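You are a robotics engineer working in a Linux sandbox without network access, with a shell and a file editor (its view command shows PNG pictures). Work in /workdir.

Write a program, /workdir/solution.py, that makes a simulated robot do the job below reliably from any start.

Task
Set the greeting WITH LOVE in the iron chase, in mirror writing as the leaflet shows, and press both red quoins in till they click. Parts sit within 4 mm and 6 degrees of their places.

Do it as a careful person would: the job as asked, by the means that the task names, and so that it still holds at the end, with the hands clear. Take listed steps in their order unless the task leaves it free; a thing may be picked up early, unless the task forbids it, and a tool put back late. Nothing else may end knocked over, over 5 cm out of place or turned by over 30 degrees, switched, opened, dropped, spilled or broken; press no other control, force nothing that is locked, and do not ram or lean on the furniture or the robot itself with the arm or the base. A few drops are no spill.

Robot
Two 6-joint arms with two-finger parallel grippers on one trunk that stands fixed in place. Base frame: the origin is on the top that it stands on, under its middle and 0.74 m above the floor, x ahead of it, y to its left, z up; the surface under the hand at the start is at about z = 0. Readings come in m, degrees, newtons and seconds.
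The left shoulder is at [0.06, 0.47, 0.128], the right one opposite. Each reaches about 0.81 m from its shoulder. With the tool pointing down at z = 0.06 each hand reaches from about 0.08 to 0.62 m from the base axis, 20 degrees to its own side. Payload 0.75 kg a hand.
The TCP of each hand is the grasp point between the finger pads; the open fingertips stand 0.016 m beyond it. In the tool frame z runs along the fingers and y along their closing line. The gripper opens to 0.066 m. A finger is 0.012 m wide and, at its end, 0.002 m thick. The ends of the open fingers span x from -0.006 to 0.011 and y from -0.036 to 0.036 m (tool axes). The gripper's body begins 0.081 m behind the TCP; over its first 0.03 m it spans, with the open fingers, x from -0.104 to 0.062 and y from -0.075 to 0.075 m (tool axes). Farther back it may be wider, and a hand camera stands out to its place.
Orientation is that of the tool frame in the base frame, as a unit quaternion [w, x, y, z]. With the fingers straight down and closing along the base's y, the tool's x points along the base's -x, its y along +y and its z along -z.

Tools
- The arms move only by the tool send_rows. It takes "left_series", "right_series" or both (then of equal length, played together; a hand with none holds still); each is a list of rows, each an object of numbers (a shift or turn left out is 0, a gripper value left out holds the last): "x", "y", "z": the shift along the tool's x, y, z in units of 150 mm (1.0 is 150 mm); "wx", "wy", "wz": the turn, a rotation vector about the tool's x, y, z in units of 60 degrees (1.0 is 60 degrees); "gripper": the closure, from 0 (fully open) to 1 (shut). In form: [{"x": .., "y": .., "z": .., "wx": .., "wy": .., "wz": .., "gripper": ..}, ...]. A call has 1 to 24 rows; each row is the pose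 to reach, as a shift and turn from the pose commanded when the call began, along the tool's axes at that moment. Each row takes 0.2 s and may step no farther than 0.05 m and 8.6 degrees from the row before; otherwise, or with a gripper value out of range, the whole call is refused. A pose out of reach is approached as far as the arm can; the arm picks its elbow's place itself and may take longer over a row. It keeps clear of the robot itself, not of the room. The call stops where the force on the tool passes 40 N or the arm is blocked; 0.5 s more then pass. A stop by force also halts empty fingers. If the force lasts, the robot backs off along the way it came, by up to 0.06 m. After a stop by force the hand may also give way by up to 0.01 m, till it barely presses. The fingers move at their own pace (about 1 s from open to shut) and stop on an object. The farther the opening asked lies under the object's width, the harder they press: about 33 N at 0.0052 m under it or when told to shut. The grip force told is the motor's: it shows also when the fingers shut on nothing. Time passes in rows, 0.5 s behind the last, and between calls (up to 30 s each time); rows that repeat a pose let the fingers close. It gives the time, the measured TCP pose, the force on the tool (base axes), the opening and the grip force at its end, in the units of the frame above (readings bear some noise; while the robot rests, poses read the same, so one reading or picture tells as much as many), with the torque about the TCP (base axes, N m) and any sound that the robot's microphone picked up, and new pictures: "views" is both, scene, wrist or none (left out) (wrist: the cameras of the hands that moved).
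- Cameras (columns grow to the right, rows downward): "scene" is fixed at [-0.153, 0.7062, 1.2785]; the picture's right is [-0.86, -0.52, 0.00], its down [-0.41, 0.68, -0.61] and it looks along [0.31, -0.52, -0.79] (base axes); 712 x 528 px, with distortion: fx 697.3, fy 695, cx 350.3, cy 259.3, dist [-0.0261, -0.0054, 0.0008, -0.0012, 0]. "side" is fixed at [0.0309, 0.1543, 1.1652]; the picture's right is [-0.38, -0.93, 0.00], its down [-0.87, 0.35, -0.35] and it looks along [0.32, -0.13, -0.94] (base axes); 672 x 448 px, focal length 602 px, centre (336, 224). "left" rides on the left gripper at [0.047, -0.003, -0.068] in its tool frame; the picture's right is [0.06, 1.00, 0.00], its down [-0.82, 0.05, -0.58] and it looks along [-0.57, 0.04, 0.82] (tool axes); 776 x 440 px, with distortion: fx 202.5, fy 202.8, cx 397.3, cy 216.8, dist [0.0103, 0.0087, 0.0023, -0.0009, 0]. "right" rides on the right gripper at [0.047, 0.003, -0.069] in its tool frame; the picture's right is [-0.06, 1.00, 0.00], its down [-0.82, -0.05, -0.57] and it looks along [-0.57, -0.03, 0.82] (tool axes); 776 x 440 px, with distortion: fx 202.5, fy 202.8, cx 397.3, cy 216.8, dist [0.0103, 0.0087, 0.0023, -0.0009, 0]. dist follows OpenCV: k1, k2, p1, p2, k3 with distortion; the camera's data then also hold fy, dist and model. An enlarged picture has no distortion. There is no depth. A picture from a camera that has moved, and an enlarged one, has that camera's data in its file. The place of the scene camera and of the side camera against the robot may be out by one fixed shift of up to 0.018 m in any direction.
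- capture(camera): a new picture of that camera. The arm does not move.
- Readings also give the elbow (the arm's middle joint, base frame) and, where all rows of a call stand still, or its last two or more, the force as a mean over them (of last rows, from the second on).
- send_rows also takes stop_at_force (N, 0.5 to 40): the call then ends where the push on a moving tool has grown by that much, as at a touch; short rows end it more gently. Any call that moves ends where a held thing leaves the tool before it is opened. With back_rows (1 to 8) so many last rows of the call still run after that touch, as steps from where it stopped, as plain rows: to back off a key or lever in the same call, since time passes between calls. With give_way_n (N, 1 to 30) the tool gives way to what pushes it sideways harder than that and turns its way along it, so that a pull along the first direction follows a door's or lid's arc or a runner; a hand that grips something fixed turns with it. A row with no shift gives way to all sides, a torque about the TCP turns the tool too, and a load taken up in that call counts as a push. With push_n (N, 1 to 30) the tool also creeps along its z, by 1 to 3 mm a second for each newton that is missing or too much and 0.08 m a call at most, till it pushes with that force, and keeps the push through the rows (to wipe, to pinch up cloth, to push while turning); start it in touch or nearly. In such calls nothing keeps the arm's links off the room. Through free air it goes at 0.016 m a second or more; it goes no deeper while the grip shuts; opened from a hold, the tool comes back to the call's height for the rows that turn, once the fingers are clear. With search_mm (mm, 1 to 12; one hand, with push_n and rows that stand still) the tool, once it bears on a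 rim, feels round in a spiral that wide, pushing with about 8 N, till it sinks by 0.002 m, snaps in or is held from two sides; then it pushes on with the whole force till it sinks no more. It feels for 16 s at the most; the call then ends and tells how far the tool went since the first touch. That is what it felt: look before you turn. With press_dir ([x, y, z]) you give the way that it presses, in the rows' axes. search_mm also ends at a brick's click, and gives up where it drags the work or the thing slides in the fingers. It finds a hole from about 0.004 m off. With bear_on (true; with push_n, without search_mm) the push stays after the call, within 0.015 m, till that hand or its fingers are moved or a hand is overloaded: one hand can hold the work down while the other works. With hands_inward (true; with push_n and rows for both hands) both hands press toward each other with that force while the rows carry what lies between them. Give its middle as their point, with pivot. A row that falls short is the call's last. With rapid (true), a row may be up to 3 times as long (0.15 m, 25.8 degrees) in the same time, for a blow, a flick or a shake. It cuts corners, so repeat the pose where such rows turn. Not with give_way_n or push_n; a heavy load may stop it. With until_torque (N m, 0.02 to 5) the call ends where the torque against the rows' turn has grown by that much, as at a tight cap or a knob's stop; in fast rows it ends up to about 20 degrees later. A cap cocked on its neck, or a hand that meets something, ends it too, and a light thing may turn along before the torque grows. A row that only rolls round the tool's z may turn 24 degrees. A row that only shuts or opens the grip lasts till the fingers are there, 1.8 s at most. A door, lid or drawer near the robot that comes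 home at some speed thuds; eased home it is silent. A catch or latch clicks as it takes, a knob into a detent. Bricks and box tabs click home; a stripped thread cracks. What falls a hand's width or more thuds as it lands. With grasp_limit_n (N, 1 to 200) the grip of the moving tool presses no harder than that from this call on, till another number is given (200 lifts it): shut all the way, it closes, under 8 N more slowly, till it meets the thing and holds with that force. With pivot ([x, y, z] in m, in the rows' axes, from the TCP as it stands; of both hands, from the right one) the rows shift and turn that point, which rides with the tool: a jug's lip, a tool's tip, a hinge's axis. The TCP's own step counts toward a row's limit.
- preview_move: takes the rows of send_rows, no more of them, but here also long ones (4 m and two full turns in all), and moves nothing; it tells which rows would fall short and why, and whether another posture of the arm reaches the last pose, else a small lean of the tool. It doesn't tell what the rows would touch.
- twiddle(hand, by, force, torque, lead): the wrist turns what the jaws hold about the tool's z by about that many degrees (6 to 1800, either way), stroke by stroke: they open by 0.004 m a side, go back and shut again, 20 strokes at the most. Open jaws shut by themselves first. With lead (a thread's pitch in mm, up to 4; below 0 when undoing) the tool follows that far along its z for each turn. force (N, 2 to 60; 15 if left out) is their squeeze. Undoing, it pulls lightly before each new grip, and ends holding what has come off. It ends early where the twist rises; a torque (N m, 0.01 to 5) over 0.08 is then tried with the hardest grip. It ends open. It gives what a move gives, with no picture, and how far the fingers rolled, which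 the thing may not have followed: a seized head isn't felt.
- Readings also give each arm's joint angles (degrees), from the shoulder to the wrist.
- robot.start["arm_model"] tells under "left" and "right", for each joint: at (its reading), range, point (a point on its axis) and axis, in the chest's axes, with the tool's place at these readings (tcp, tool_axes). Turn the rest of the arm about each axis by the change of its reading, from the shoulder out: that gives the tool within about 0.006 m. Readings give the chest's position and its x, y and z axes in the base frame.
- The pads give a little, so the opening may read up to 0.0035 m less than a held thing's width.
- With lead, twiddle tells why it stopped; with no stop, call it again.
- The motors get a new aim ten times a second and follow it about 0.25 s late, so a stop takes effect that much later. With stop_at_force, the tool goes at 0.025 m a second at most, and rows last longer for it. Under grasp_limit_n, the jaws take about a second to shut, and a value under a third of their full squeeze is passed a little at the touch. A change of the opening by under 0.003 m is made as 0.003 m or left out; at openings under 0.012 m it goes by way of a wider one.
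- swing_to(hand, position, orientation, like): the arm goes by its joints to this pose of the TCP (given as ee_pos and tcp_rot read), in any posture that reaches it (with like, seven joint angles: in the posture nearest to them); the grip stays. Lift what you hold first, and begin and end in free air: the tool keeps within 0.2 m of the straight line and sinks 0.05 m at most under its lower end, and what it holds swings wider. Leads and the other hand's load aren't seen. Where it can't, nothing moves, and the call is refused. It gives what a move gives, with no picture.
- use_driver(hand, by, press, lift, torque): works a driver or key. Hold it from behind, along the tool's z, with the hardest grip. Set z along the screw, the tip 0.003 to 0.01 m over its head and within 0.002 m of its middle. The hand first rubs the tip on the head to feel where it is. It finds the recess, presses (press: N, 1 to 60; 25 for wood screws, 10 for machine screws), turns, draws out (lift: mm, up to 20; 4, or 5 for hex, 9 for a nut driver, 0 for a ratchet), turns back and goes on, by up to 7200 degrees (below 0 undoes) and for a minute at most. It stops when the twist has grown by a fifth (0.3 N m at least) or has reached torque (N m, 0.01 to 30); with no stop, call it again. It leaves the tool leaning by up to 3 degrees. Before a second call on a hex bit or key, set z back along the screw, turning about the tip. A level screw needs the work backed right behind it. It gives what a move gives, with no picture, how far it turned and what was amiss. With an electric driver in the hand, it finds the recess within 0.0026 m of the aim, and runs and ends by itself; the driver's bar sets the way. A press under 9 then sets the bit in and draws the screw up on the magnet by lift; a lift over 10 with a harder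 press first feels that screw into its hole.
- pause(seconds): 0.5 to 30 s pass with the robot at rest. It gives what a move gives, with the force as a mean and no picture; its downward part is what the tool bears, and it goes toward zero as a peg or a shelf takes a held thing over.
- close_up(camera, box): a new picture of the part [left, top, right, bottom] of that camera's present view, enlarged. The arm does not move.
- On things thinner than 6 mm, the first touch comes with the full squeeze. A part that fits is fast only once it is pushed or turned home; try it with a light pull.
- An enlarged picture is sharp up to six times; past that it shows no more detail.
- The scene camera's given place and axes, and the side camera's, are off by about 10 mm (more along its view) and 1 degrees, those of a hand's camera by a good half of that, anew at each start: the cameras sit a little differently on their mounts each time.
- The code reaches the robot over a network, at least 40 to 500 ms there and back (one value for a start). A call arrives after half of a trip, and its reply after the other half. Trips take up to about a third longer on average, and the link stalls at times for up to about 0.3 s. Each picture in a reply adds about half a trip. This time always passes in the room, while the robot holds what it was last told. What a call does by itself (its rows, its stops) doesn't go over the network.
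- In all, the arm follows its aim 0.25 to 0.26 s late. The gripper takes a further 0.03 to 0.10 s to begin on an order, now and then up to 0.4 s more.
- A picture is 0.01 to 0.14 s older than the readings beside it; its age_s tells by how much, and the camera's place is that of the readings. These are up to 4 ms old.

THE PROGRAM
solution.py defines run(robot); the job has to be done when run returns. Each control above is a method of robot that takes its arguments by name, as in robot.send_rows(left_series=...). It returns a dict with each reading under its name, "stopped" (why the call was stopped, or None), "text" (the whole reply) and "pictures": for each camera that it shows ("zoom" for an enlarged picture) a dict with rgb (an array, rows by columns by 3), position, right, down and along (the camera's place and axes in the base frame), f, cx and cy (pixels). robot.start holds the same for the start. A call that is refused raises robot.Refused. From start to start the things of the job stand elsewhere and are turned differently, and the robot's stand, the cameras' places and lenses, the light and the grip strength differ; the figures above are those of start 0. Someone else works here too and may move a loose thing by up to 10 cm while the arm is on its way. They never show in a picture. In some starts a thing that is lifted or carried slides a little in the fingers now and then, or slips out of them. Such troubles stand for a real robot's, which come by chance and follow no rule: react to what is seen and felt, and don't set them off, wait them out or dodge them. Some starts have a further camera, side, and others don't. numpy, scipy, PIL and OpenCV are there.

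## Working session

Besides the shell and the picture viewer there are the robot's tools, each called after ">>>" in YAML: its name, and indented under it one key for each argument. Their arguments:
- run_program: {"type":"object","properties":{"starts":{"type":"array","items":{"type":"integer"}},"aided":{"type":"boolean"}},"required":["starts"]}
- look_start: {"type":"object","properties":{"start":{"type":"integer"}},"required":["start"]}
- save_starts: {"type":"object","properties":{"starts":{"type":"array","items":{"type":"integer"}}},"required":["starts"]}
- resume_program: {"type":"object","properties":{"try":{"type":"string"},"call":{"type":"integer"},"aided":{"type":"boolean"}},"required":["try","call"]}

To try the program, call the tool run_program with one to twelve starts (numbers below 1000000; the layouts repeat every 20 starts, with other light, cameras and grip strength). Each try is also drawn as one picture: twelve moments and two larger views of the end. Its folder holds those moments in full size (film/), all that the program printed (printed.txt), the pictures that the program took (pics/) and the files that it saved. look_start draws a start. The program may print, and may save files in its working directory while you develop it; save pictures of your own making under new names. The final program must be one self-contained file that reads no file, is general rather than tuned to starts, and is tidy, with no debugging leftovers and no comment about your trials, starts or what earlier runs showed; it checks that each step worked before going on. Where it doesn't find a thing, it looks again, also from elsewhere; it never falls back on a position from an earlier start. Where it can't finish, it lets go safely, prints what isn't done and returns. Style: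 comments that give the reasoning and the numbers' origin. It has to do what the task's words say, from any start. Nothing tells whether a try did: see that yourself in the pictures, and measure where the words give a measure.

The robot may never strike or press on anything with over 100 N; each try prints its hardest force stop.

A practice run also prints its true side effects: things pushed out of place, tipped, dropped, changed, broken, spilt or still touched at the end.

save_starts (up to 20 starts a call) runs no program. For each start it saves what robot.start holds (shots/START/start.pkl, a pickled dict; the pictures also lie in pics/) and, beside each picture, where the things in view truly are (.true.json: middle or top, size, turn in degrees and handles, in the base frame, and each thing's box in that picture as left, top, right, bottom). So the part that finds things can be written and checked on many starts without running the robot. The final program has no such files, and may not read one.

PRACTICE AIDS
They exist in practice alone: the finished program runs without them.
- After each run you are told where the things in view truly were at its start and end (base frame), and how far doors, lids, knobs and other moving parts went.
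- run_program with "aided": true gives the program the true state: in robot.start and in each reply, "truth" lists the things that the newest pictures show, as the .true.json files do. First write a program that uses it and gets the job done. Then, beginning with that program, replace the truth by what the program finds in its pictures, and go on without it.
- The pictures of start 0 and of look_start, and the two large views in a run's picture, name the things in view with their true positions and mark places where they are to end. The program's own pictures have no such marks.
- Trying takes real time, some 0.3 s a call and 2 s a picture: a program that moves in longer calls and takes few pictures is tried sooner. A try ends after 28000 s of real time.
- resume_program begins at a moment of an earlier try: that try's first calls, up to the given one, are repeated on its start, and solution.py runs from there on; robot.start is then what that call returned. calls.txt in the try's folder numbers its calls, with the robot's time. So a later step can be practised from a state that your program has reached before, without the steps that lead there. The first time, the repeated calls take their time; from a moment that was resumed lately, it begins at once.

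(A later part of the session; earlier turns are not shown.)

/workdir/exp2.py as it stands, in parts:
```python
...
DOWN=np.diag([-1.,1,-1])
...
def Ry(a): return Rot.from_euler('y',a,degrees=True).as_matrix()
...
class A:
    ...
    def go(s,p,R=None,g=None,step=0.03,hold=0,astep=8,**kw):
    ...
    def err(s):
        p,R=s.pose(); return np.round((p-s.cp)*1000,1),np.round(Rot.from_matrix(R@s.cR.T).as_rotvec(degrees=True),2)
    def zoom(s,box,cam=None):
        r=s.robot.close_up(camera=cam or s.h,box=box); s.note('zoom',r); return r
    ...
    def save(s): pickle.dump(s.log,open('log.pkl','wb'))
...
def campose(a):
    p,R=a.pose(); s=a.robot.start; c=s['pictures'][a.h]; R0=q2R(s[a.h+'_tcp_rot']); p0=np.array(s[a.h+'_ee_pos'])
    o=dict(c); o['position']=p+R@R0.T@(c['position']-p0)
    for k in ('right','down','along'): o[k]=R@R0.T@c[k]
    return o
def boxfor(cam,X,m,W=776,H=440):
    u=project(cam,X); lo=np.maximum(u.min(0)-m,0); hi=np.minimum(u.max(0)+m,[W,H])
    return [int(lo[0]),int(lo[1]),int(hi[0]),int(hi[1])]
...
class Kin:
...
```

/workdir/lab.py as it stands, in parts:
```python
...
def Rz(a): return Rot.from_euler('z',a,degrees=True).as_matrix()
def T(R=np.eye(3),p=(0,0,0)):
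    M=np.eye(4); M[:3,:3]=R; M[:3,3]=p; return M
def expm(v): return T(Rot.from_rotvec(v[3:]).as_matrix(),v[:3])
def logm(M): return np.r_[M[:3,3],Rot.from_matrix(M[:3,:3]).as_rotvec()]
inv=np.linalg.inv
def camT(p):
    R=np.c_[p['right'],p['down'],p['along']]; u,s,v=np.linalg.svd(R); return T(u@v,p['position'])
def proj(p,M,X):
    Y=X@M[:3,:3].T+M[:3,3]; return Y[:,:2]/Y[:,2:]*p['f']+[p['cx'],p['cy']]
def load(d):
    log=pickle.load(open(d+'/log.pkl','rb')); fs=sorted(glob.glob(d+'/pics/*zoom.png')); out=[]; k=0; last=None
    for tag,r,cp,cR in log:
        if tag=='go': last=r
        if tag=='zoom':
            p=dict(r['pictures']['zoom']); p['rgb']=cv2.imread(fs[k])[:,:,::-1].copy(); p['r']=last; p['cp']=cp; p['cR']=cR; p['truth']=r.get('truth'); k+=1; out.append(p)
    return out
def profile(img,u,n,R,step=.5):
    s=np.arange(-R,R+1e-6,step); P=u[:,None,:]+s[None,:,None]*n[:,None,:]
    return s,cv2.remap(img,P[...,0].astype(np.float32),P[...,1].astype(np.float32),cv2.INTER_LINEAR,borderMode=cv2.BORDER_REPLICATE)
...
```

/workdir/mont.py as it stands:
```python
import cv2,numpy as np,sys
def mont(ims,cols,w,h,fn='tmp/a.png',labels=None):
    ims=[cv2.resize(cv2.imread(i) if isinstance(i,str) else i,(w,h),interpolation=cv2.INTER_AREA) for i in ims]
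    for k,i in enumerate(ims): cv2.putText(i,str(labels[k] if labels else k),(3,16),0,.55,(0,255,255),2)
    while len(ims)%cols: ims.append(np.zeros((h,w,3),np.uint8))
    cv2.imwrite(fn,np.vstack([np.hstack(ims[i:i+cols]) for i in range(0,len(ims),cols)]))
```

View /workdir/tmp/a.png

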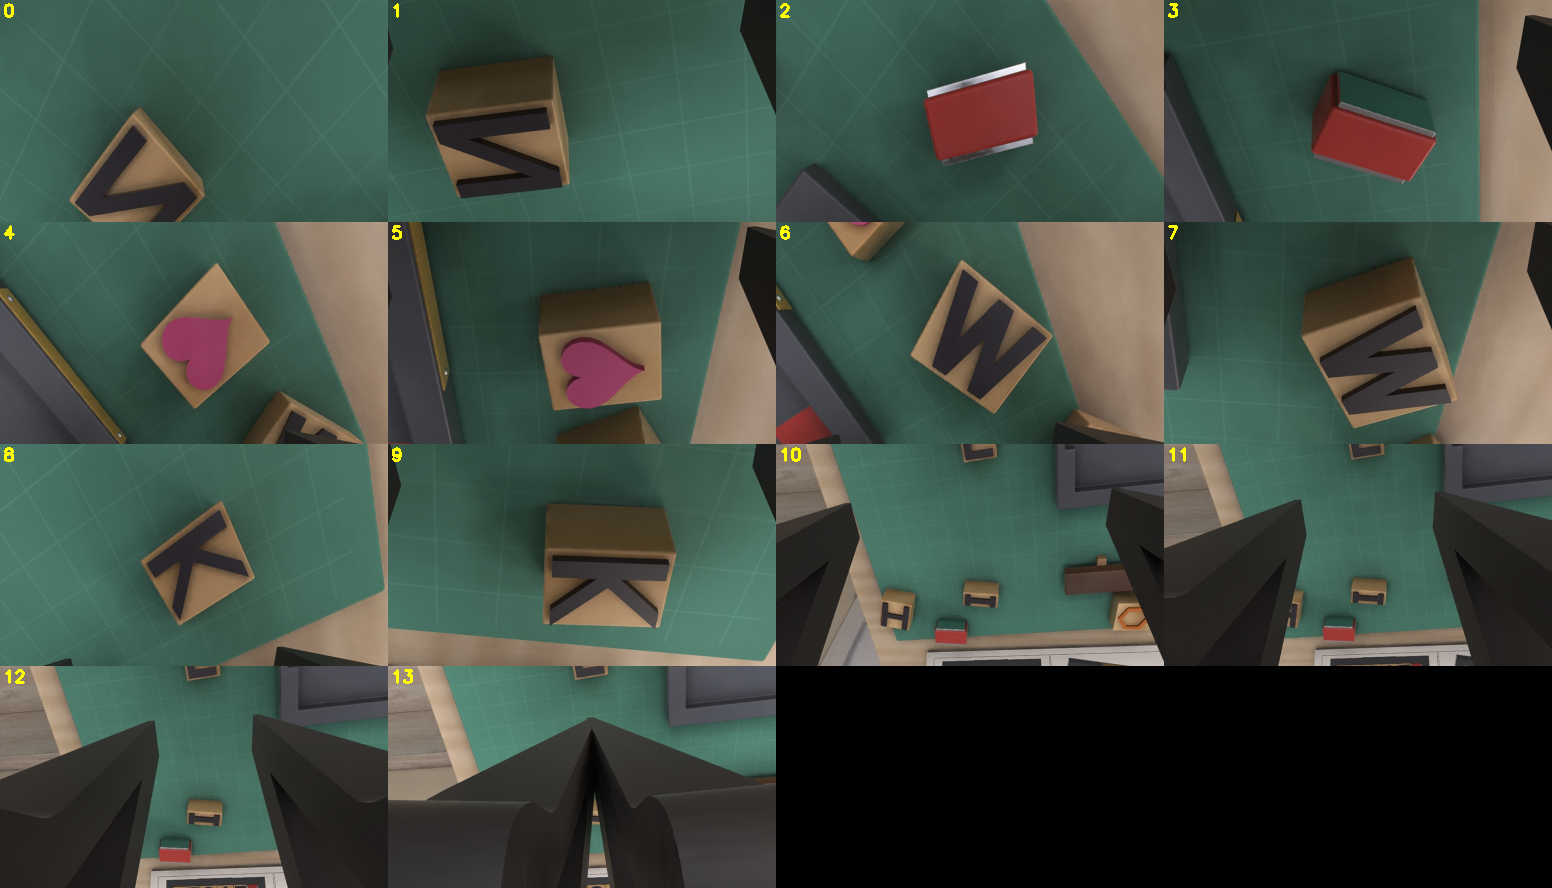

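```bash
cd /workdir; cat > g2.py <<'EOF'
from lab import *
from mont import mont
A=load('runs/007_start13'); B=load('runs/007_start2'); C=load('runs/008_start13')
items=[('H',A[0],31,73,(.489,-.468)),('I',A[4],16,-9,(.474,-.379)),('F',A[6],26,-86,None),('hex',A[8],34,-93,0),('L',A[10],24,29,0),('V',B[0],33,18,0),('O',B[2],36,-55,0),('T',B[4],29,-81,0),('E',B[6],27,180,0),('heart',C[4],30,-81,0),('W',C[6],40,119,0),('K',C[8],28,-83,0),('N',C[1],31,-90,0)]
ims=[];out={}
for name,p,w,yaw,_ in items:
    img=cv2.GaussianBlur(p['rgb'].astype(np.float32),(0,0),1); ch=(img[...,0]-img[...,1])/(img.sum(2)+1)
    m=(ch>-.02).astype(np.uint8); m=cv2.morphologyEx(m,cv2.MORPH_OPEN,np.ones((5,5)))
    n,lab,st,ce=cv2.connectedComponentsWithStats(m); k=min([i for i in range(1,n) if st[i,4]>3000],key=lambda i:np.hypot(*(ce[i]-[400,220])))
    Cm=camT(p); u=ce[k]+([0,35] if name=='N' else 0); d=Cm[:3,:3]@[(u[0]-p['cx'])/p['f'],(u[1]-p['cy'])/p['f'],1]; c=Cm[:3,3]+d*(.03-Cm[2,3])/d[2]
    M=inv(Cm)@T(Rz(yaw),c); M0=M.copy(); hw=w/2000; V=np.array([[-hw,-.017,0],[hw,-.017,0],[hw,.017,0],[-hw,.017,0]])
    gr=np.clip((ch+.09)/.15,0,1); 
    if name=='N': gr=np.clip(img[...,0]/160,0,1)
    for R in (40,25,15,8,4,3,3):
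        X=[];N=[];U=[]
        for i in range(4):
            a,b=V[i],V[(i+1)%4]; t=(b-a)/np.linalg.norm(b-a); o=np.array([t[1],-t[0],0]); x=a+np.linspace(.1,.9,25)[:,None]*(b-a)
            u=proj(p,M,x); dd=proj(p,M,x+t*1e-4)-u; dd/=np.linalg.norm(dd,axis=1)[:,None]; nn=np.c_[-dd[:,1],dd[:,0]]
            if ((proj(p,M,x+o*1e-4)-u)*nn).sum()<0: nn=-nn
            s,pr=profile(gr if R>10 else img[...,0],u,nn,R); gm=-np.gradient(pr,axis=1); j=gm.argmax(1)
            X+=list(x);N+=list(nn);U+=list(u+s[j][:,None]*nn)
        X,N,U=map(np.array,(X,N,U))
        f=lambda v:np.r_[((proj(p,M@expm(v),X)-U)*N).sum(1),logm(inv(M0)@M@expm(v))[3:5]/.02]
        M=M@expm(least_squares(f,np.zeros(6),loss='cauchy',f_scale=max(R/6,.7),x_scale=[1e-3]*3+[1e-2]*3).x)
    a,b=np.meshgrid(np.arange(-22,22,.1)+.05,-np.arange(-20,20,.1)-.05); u=proj(p,M,np.c_[a.ravel(),b.ravel(),np.full(a.size,2.)]/1000)
    im=cv2.remap(p['rgb'][:,:,::-1],u[:,0].reshape(a.shape).astype(np.float32),u[:,1].reshape(a.shape).astype(np.float32),cv2.INTER_CUBIC)
    out[name]=(im.copy(),w,M,p)
    f=cv2.GaussianBlur(im.astype(np.float32),(0,0),1); v=f[...,2] if name not in('hex','heart') else f[...,1]/f[...,2]*255
    ins=(abs(a)<w/2-.7)&(abs(b)<16.3); th=cv2.threshold(v[ins].astype(np.uint8),0,255,cv2.THRESH_OTSU)[0]; g=((v<th)&ins).astype(np.uint8)
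    for c in cv2.findContours(g,cv2.RETR_LIST,cv2.CHAIN_APPROX_NONE)[0]:
        if len(c)>150:
            P=cv2.approxPolyDP(c,4 if name not in('O','heart') else 2.5,True)[:,0]; print(name,' '.join('%.1f,%.1f'%(a[y,x],b[y,x]) for x,y in P)); cv2.polylines(im,[P],True,(0,255,255))
    ims.append(im)
pickle.dump(out,open('tmp/glyph.pkl','wb'))
mont(ims,5,330,300,labels=[i[0] for i in items])
EOF
python3 g2.py
```

```text
H 3.8,16.2 4.2,13.3 4.9,12.9 4.8,10.8 5.8,11.7 5.9,10.5 7.0,10.0 7.1,10.7 7.8,9.6 8.2,9.8 10.5,5.5 10.5,4.7 9.8,4.5 10.3,2.6 9.5,0.0 10.3,0.1 10.2,-3.2 11.1,-2.8 11.6,-4.8 11.0,-4.6 11.5,-5.6 10.8,-5.6 11.3,-6.7 10.5,-8.4 10.8,-10.6 11.7,-10.6 11.2,-11.5 12.1,-11.1 13.0,-12.2 12.4,-13.6 13.7,-13.8 13.2,-16.3 14.8,-16.3 14.8,-11.3 14.0,-11.0 13.9,-8.5 14.8,-8.5 14.8,16.2
H -14.7,16.2 -14.7,7.8 -12.2,9.1 -11.1,8.8 -9.8,9.9 -9.9,9.4 -7.0,10.2 -6.8,9.6 -10.4,7.7 -11.5,7.7 -11.4,6.5 -14.7,5.1 -14.7,1.2 -11.4,1.9 -11.9,1.0 -12.1,1.4 -14.7,0.9 -14.7,-2.2 -12.5,-1.3 -11.5,-1.8 -10.9,-1.1 -9.7,-1.1 -10.2,-2.3 -13.6,-3.3 -14.3,-4.1 -14.0,-4.8 -14.7,-4.4 -14.7,-16.3 -3.5,-16.3 -6.5,16.1
I -5.2,14.5 -5.4,8.7 -3.7,8.4 -2.5,6.9 -2.4,-8.9 -3.3,-9.9 -5.4,-10.2 -5.4,-15.4 6.0,-15.5 6.2,-10.2 4.4,-8.9 3.6,-7.4 3.5,5.5 5.2,8.2 6.6,8.9 6.6,14.4
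F -10.6,15.4 -10.3,9.4 5.1,8.8 5.4,5.2 3.0,3.5 -7.2,2.9 -7.3,-2.5 4.8,-3.0 5.6,-4.5 5.7,-14.9 11.1,-15.0 11.3,14.9
hex -5.3,9.0 5.5,9.2 8.8,3.9 10.7,-0.3 5.3,-9.2 -5.0,-9.3 -7.0,-6.6 -10.6,0.2
hex -7.5,13.2 -15.0,0.3 -7.4,-13.0 7.6,-12.9 15.0,-0.1 9.6,9.8 7.3,13.2
L 10.1,14.9 4.4,14.7 4.1,-8.2 2.6,-9.0 3.0,-9.4 -9.9,-9.5 -9.8,-15.2 10.1,-15.1
V 14.5,15.1 9.8,15.2 8.1,14.6 1.2,-3.1 -2.3,0.3 -8.1,14.8 -14.2,15.0 -3.0,-15.0 3.2,-15.1 5.0,-12.6 7.1,-6.4 8.5,-4.6 8.8,-2.5 10.2,-0.5 14.7,10.6 15.3,13.0
O -5.1,7.7 -2.4,8.8 1.3,9.0 5.3,7.9 8.1,5.7 10.0,2.1 10.3,-0.2 9.0,-4.4 7.1,-6.7 3.4,-8.5 -1.0,-8.6 -4.5,-7.6 -7.6,-5.2 -9.7,-0.8 -9.5,2.3 -8.2,4.9
O -0.5,15.2 -4.2,14.7 -8.1,13.2 -11.4,10.8 -13.9,7.7 -15.1,5.1 -16.1,-0.1 -15.6,-3.6 -14.1,-7.2 -11.1,-10.8 -8.1,-12.9 -5.2,-14.1 0.1,-15.0 4.1,-14.5 8.1,-13.0 11.2,-10.8 13.8,-7.8 15.3,-4.7 16.1,0.8 15.6,4.1 14.1,7.6 11.4,10.9 8.2,13.2 4.4,14.7
T -11.6,16.2 -10.0,16.2 -9.8,15.5 -12.8,14.7 -12.8,9.4 -6.0,8.9 -3.3,6.9 -3.2,-14.8 2.3,-15.1 2.9,7.0 4.0,8.2 6.9,9.1 12.1,9.3 12.1,14.9 0.7,15.5 0.8,16.1 1.9,16.2 -0.2,16.2 0.3,15.9 -0.2,15.5 -1.7,16.2 -5.0,15.7 -6.4,15.9 -5.6,16.2
E -11.4,14.4 -11.4,8.8 3.3,8.7 5.2,6.6 4.8,3.8 3.8,2.5 -7.5,2.4 -8.1,1.9 -7.9,-3.3 4.2,-3.6 4.5,-6.4 3.8,-9.0 2.1,-9.5 -11.1,-9.4 -12.0,-13.1 -11.4,-15.2 11.3,-15.3 11.6,14.2
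heart -8.6,11.5 -10.9,10.2 -12.6,7.8 -13.1,5.1 -12.5,2.5 -10.2,-0.8 -2.6,-7.8 0.1,-11.4 2.7,-7.6 8.2,-2.7 12.4,2.5 13.0,5.1 12.4,8.0 10.6,10.3 7.9,11.6 5.7,11.8 3.6,11.2 1.6,9.8 -0.0,7.7 -1.9,10.0 -3.7,11.3 -5.6,11.8
W 18.0,14.9 11.6,14.7 9.4,5.7 8.1,3.1 6.7,3.4 3.2,14.8 -2.9,14.9 -6.4,2.9 -7.2,2.3 -9.1,3.9 -11.8,14.8 -17.8,14.9 -11.0,-15.1 -4.9,-15.0 -0.6,-0.7 0.4,-1.4 1.9,-4.2 5.0,-15.0 11.4,-15.0
K -11.8,15.0 2.0,1.1 1.5,-1.5 -11.8,-14.9 -5.8,-14.9 4.1,-5.6 6.2,-7.6 6.4,-14.9 11.9,-15.0 11.9,15.1 6.4,15.0 5.8,7.0 4.5,6.2 0.7,8.8 -5.7,15.0
N -14.7,15.6 -14.7,-14.1 -12.2,-14.0 5.0,3.6 6.1,3.2 6.3,-12.4 14.8,-12.3 14.7,15.0 13.4,15.5 5.8,15.4 -11.5,-1.4 -12.2,-0.3 -12.0,14.6
```

View /workdir/tmp/a.png

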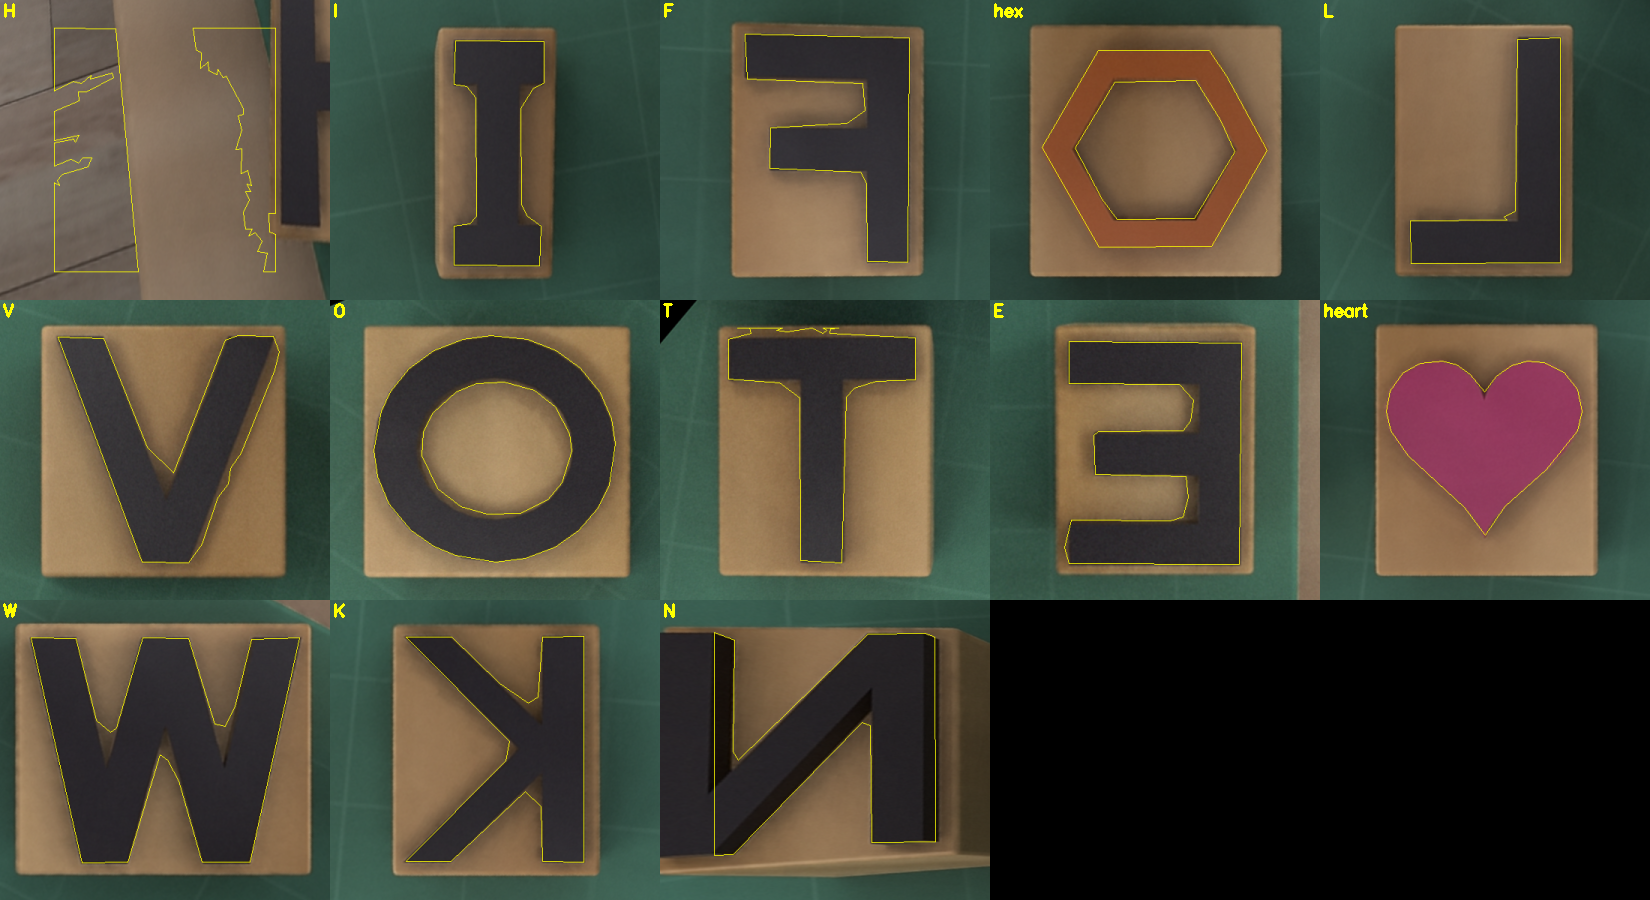

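```bash
cd /workdir; cat exp2.py > solution.py; cat >> solution.py <<'EOF'
def run(robot):
    a=A(robot); K=Kin(robot.start)
    a.go([0.33,-0.42,.2],DOWN)
    for c,yaw in ((np.array([.172,-.408,.011]),-28),(np.array([.247,-.354,.019]),-38)):
        for az,pitch,d in ((yaw+90,35,.13),(yaw+45,30,.13),(yaw,30,.14),(yaw+90,-25 if c[0]>.2 else 20,.125)):
            R=Rz(az)@Ry(pitch)@DOWN
            along=R@[-.574,-.034,.818]; dirn=R@[-.4,-.03,.916]
            p=c-dirn*(d+.02)-R@[.047,.003,-.069]
            if pitch>0 and az==yaw: p=p+[.01,.01,0]
            a.go(a.cp*[1,1,0]+[0,0,.12]); a.go(p*[1,1,0]+[0,0,.12],R); a.go(p,R,hold=4); print(a.err())
            a.zoom(boxfor(campose(a),c+np.array([[1,0,0],[-1,0,0],[0,1,0],[0,-1,0]])*.036,2))
    a.save()
EOF
```

```text
(no output)
```

>>> run_program:
  starts: [7]

```text
start 7: the program ran to its end; ended at 42 s after 33 calls; force stops 0; side effects: none; picture: runs/009_start7/film.png
truly, at the start (base frame, m): iron chase middle [0.35, -0.217, 0.017], turned -90.0 degrees; wooden spacing bar middle [0.485, -0.217, 0.023], turned -90.0 degrees; letter o block middle [0.393, -0.049, 0.021], turned 122.0 degrees; letter t block middle [0.441, -0.189, 0.021], turned 91.0 degrees; heart block middle [0.212, 0.018, 0.021], turned -90.0 degrees; letter w block middle [0.215, -0.221, 0.021], turned -47.0 degrees; letter e block middle [0.497, 0.044, 0.021], turned -162.0 degrees; letter v block middle [0.21, -0.124, 0.021], turned -176.0 degrees; letter h block middle [0.243, -0.477, 0.021], turned 153.0 degrees; letter l block middle [0.237, -0.279, 0.021], turned 170.0 degrees; hexagon block middle [0.348, -0.464, 0.021], turned -97.0 degrees; letter i block middle [0.499, -0.354, 0.021],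 turned 81.0 degrees; red spring quoin middle [0.247, -0.354, 0.019], turned -38.0 degrees; red spring quoin middle [0.172, -0.408, 0.011], turned -28.0 degrees; letter k block middle [0.27, 0.018, 0.021], turned -85.0 degrees; letter f block middle [0.344, -0.377, 0.021], turned -88.0 degrees
truly, at the end (base frame, m): iron chase middle [0.35, -0.217, 0.017], turned -90.0 degrees; wooden spacing bar middle [0.485, -0.217, 0.023], turned -90.0 degrees; letter o block middle [0.393, -0.049, 0.021], turned 122.0 degrees; letter t block middle [0.441, -0.189, 0.021], turned 91.0 degrees; heart block middle [0.212, 0.018, 0.021], turned -90.0 degrees; letter w block middle [0.215, -0.221, 0.021], turned -47.0 degrees; letter e block middle [0.497, 0.044, 0.021], turned -162.0 degrees; letter v block middle [0.21, -0.124, 0.021], turned -176.0 degrees; letter h block middle [0.243, -0.477, 0.021], turned 153.0 degrees; letter l block middle [0.237, -0.279, 0.021], turned 170.0 degrees; hexagon block middle [0.348, -0.464, 0.021], turned -97.0 degrees; letter i block middle [0.499, -0.354, 0.021], turned 81.0 degrees; red spring quoin middle [0.247, -0.354, 0.019], turned -38.0 degrees; red spring quoin middle [0.172, -0.408, 0.011], turned -28.0 degrees; letter f block middle [0.344, -0.377, 0.021], turned -88.0 degrees; letter k block middle [0.27, 0.018, 0.021], turned -85.0 degrees
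(array([2.8, 2.2, 2.5]), array([ 0.51, -0.53, -0.21]))
(array([3.8, 2.2, 2.8]), array([ 0.24, -0.79,  0.35]))
(array([1. , 1.2, 2.8]), array([-0.03, -0.6 , -0.2 ]))
(array([ 2.8,  1. , 23.5]), array([ 0.62, -0.68,  0.08]))
(array([ 2.1,  2.5, 24.7]), array([ 0.43, -0.7 ,  0.36]))
(array([ 1.9,  1.7, 24.9]), array([ 0.11, -0.75,  0.34]))
(array([ 1.2,  1.4, 23.2]), array([ 0.1 , -0.52,  0.24]))
(array([ 1.4,  1.2, 23.6]), array([ 0.55, -0.58,  0.05]))
```

```bash
cd /workdir; python3 -c "
from mont import *; import glob
fs=sorted(glob.glob('runs/009_start7/pics/*zoom.png'))+[sorted(glob.glob('runs/008_start13/pics/*zoom.png'))[2]]
mont(fs,3,620,354)
"
```

```text
(no output)
```

View /workdir/tmp/a.png

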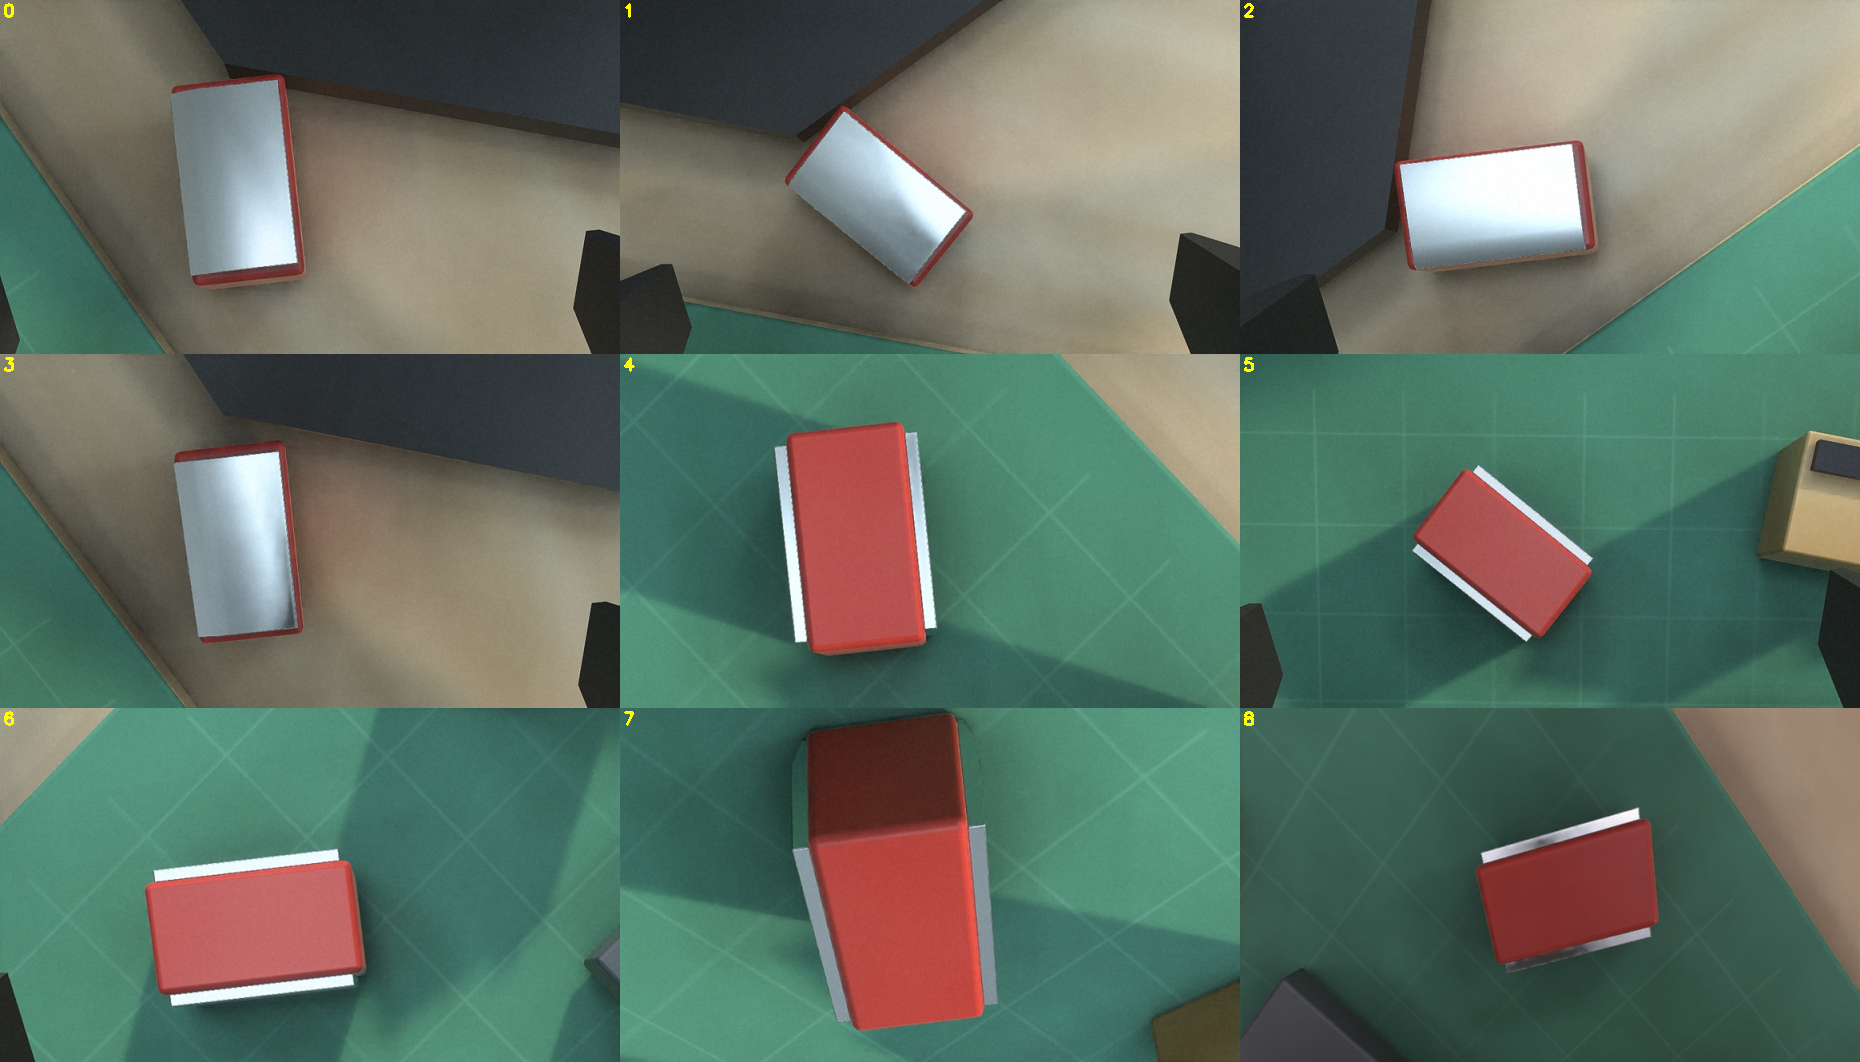

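```bash
cd /workdir && ls && cat lab.py && cat summ.py
```

```text
exp2.py
exp_base.py
fit1.py
fit2.py
fit3.py
g1.py
g2.py
id1.py
id2.py
lab.py
mont.py
pics
plot.py
runs
shots
solution.py
start0
summ.py
tmp
import numpy as np, cv2, pickle, glob, json
from scipy.spatial.transform import Rotation as Rot
from scipy.optimize import least_squares
from scipy.ndimage import map_coordinates
np.set_printoptions(suppress=True,precision=3,linewidth=170)
def q2R(q): return Rot.from_quat([q[1],q[2],q[3],q[0]]).as_matrix()
def Rz(a): return Rot.from_euler('z',a,degrees=True).as_matrix()
def T(R=np.eye(3),p=(0,0,0)):
    M=np.eye(4); M[:3,:3]=R; M[:3,3]=p; return M
def expm(v): return T(Rot.from_rotvec(v[3:]).as_matrix(),v[:3])
def logm(M): return np.r_[M[:3,3],Rot.from_matrix(M[:3,:3]).as_rotvec()]
inv=np.linalg.inv
def camT(p):
    R=np.c_[p['right'],p['down'],p['along']]; u,s,v=np.linalg.svd(R); return T(u@v,p['position'])
def proj(p,M,X):
    Y=X@M[:3,:3].T+M[:3,3]; return Y[:,:2]/Y[:,2:]*p['f']+[p['cx'],p['cy']]
def load(d):
    log=pickle.load(open(d+'/log.pkl','rb')); fs=sorted(glob.glob(d+'/pics/*zoom.png')); out=[]; k=0; last=None
    for tag,r,cp,cR in log:
        if tag=='go': last=r
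        if tag=='zoom':
            p=dict(r['pictures']['zoom']); p['rgb']=cv2.imread(fs[k])[:,:,::-1].copy(); p['r']=last; p['cp']=cp; p['cR']=cR; p['truth']=r.get('truth'); k+=1; out.append(p)
    return out
def profile(img,u,n,R,step=.5):
    s=np.arange(-R,R+1e-6,step); P=u[:,None,:]+s[None,:,None]*n[:,None,:]
    return s,cv2.remap(img,P[...,0].astype(np.float32),P[...,1].astype(np.float32),cv2.INTER_LINEAR,borderMode=cv2.BORDER_REPLICATE)
J=[0,1,3,4,5,6]
class Kin:
    def __init__(s,st,h='right'):
        m=st['arm_model'][h]; s.q0=np.radians(m['at'])[J]; s.ax=np.array(m['axis'])[J]; s.ax/=np.linalg.norm(s.ax,axis=1)[:,None]
        s.pt=np.array(m['point'])[J]+[0,0,.128]; R=np.array(m['tool_axes']).T; u,_,v=np.linalg.svd(R); s.T0=T(u@v,np.array(m['tcp'])+[0,0,.128])
    def fk(s,q,jac=False):
        M=np.eye(4); A=[];P=[]
        for i in range(6):
            A.append(M[:3,:3]@s.ax[i]); P.append(M[:3,:3]@s.pt[i]+M[:3,3])
            R=cv2.Rodrigues(s.ax[i]*(q[i]-s.q0[i]))[0]; M=M@T(R,s.pt[i]-R@s.pt[i])
        M=M@s.T0
        if jac: A=np.array(A); return M,np.r_[np.cross(A,M[:3,3]-np.array(P)).T,A.T],A,np.array(P)
        return M
    def ik(s,M,q):
        q=q.copy()
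        for i in range(20):
            N,Jm,_,_=s.fk(q,True); e=np.r_[M[:3,3]-N[:3,3],Rot.from_matrix(M[:3,:3]@N[:3,:3].T).as_rotvec()]
            q+=np.linalg.solve(Jm,e)
            if np.abs(e).max()<1e-7: break
        return q
import json,pickle,glob,numpy as np
for s in range(20):
    st=pickle.load(open(f'shots/{s}/start.pkl','rb'))
    T={}
    for c in ['scene','side','left','right']:
        try: t=json.load(open(f'shots/{s}/pics/000_{c}.true.json'))['things']
        except Exception as e: continue
        for th in t: T[(th['name'],tuple(th['centre']))]=th
    print('=====',s,list(st['pictures']),'L',st['left_ee_pos'],'R',st['right_ee_pos'],st['chest position'], 'scene',st['pictures']['scene']['position'], 'side',st['pictures']['side']['position'] if 'side' in st['pictures'] else None)
    for k,th in T.items():
        print('   %-22s'%th['name'],th['centre'],th['size'],th['yaw'],th['tilt'],th['foot_top_z'], {a:b for a,b in th.items() if a not in ('name','centre','size','yaw','tilt','foot_top_z','box')} or '')
```

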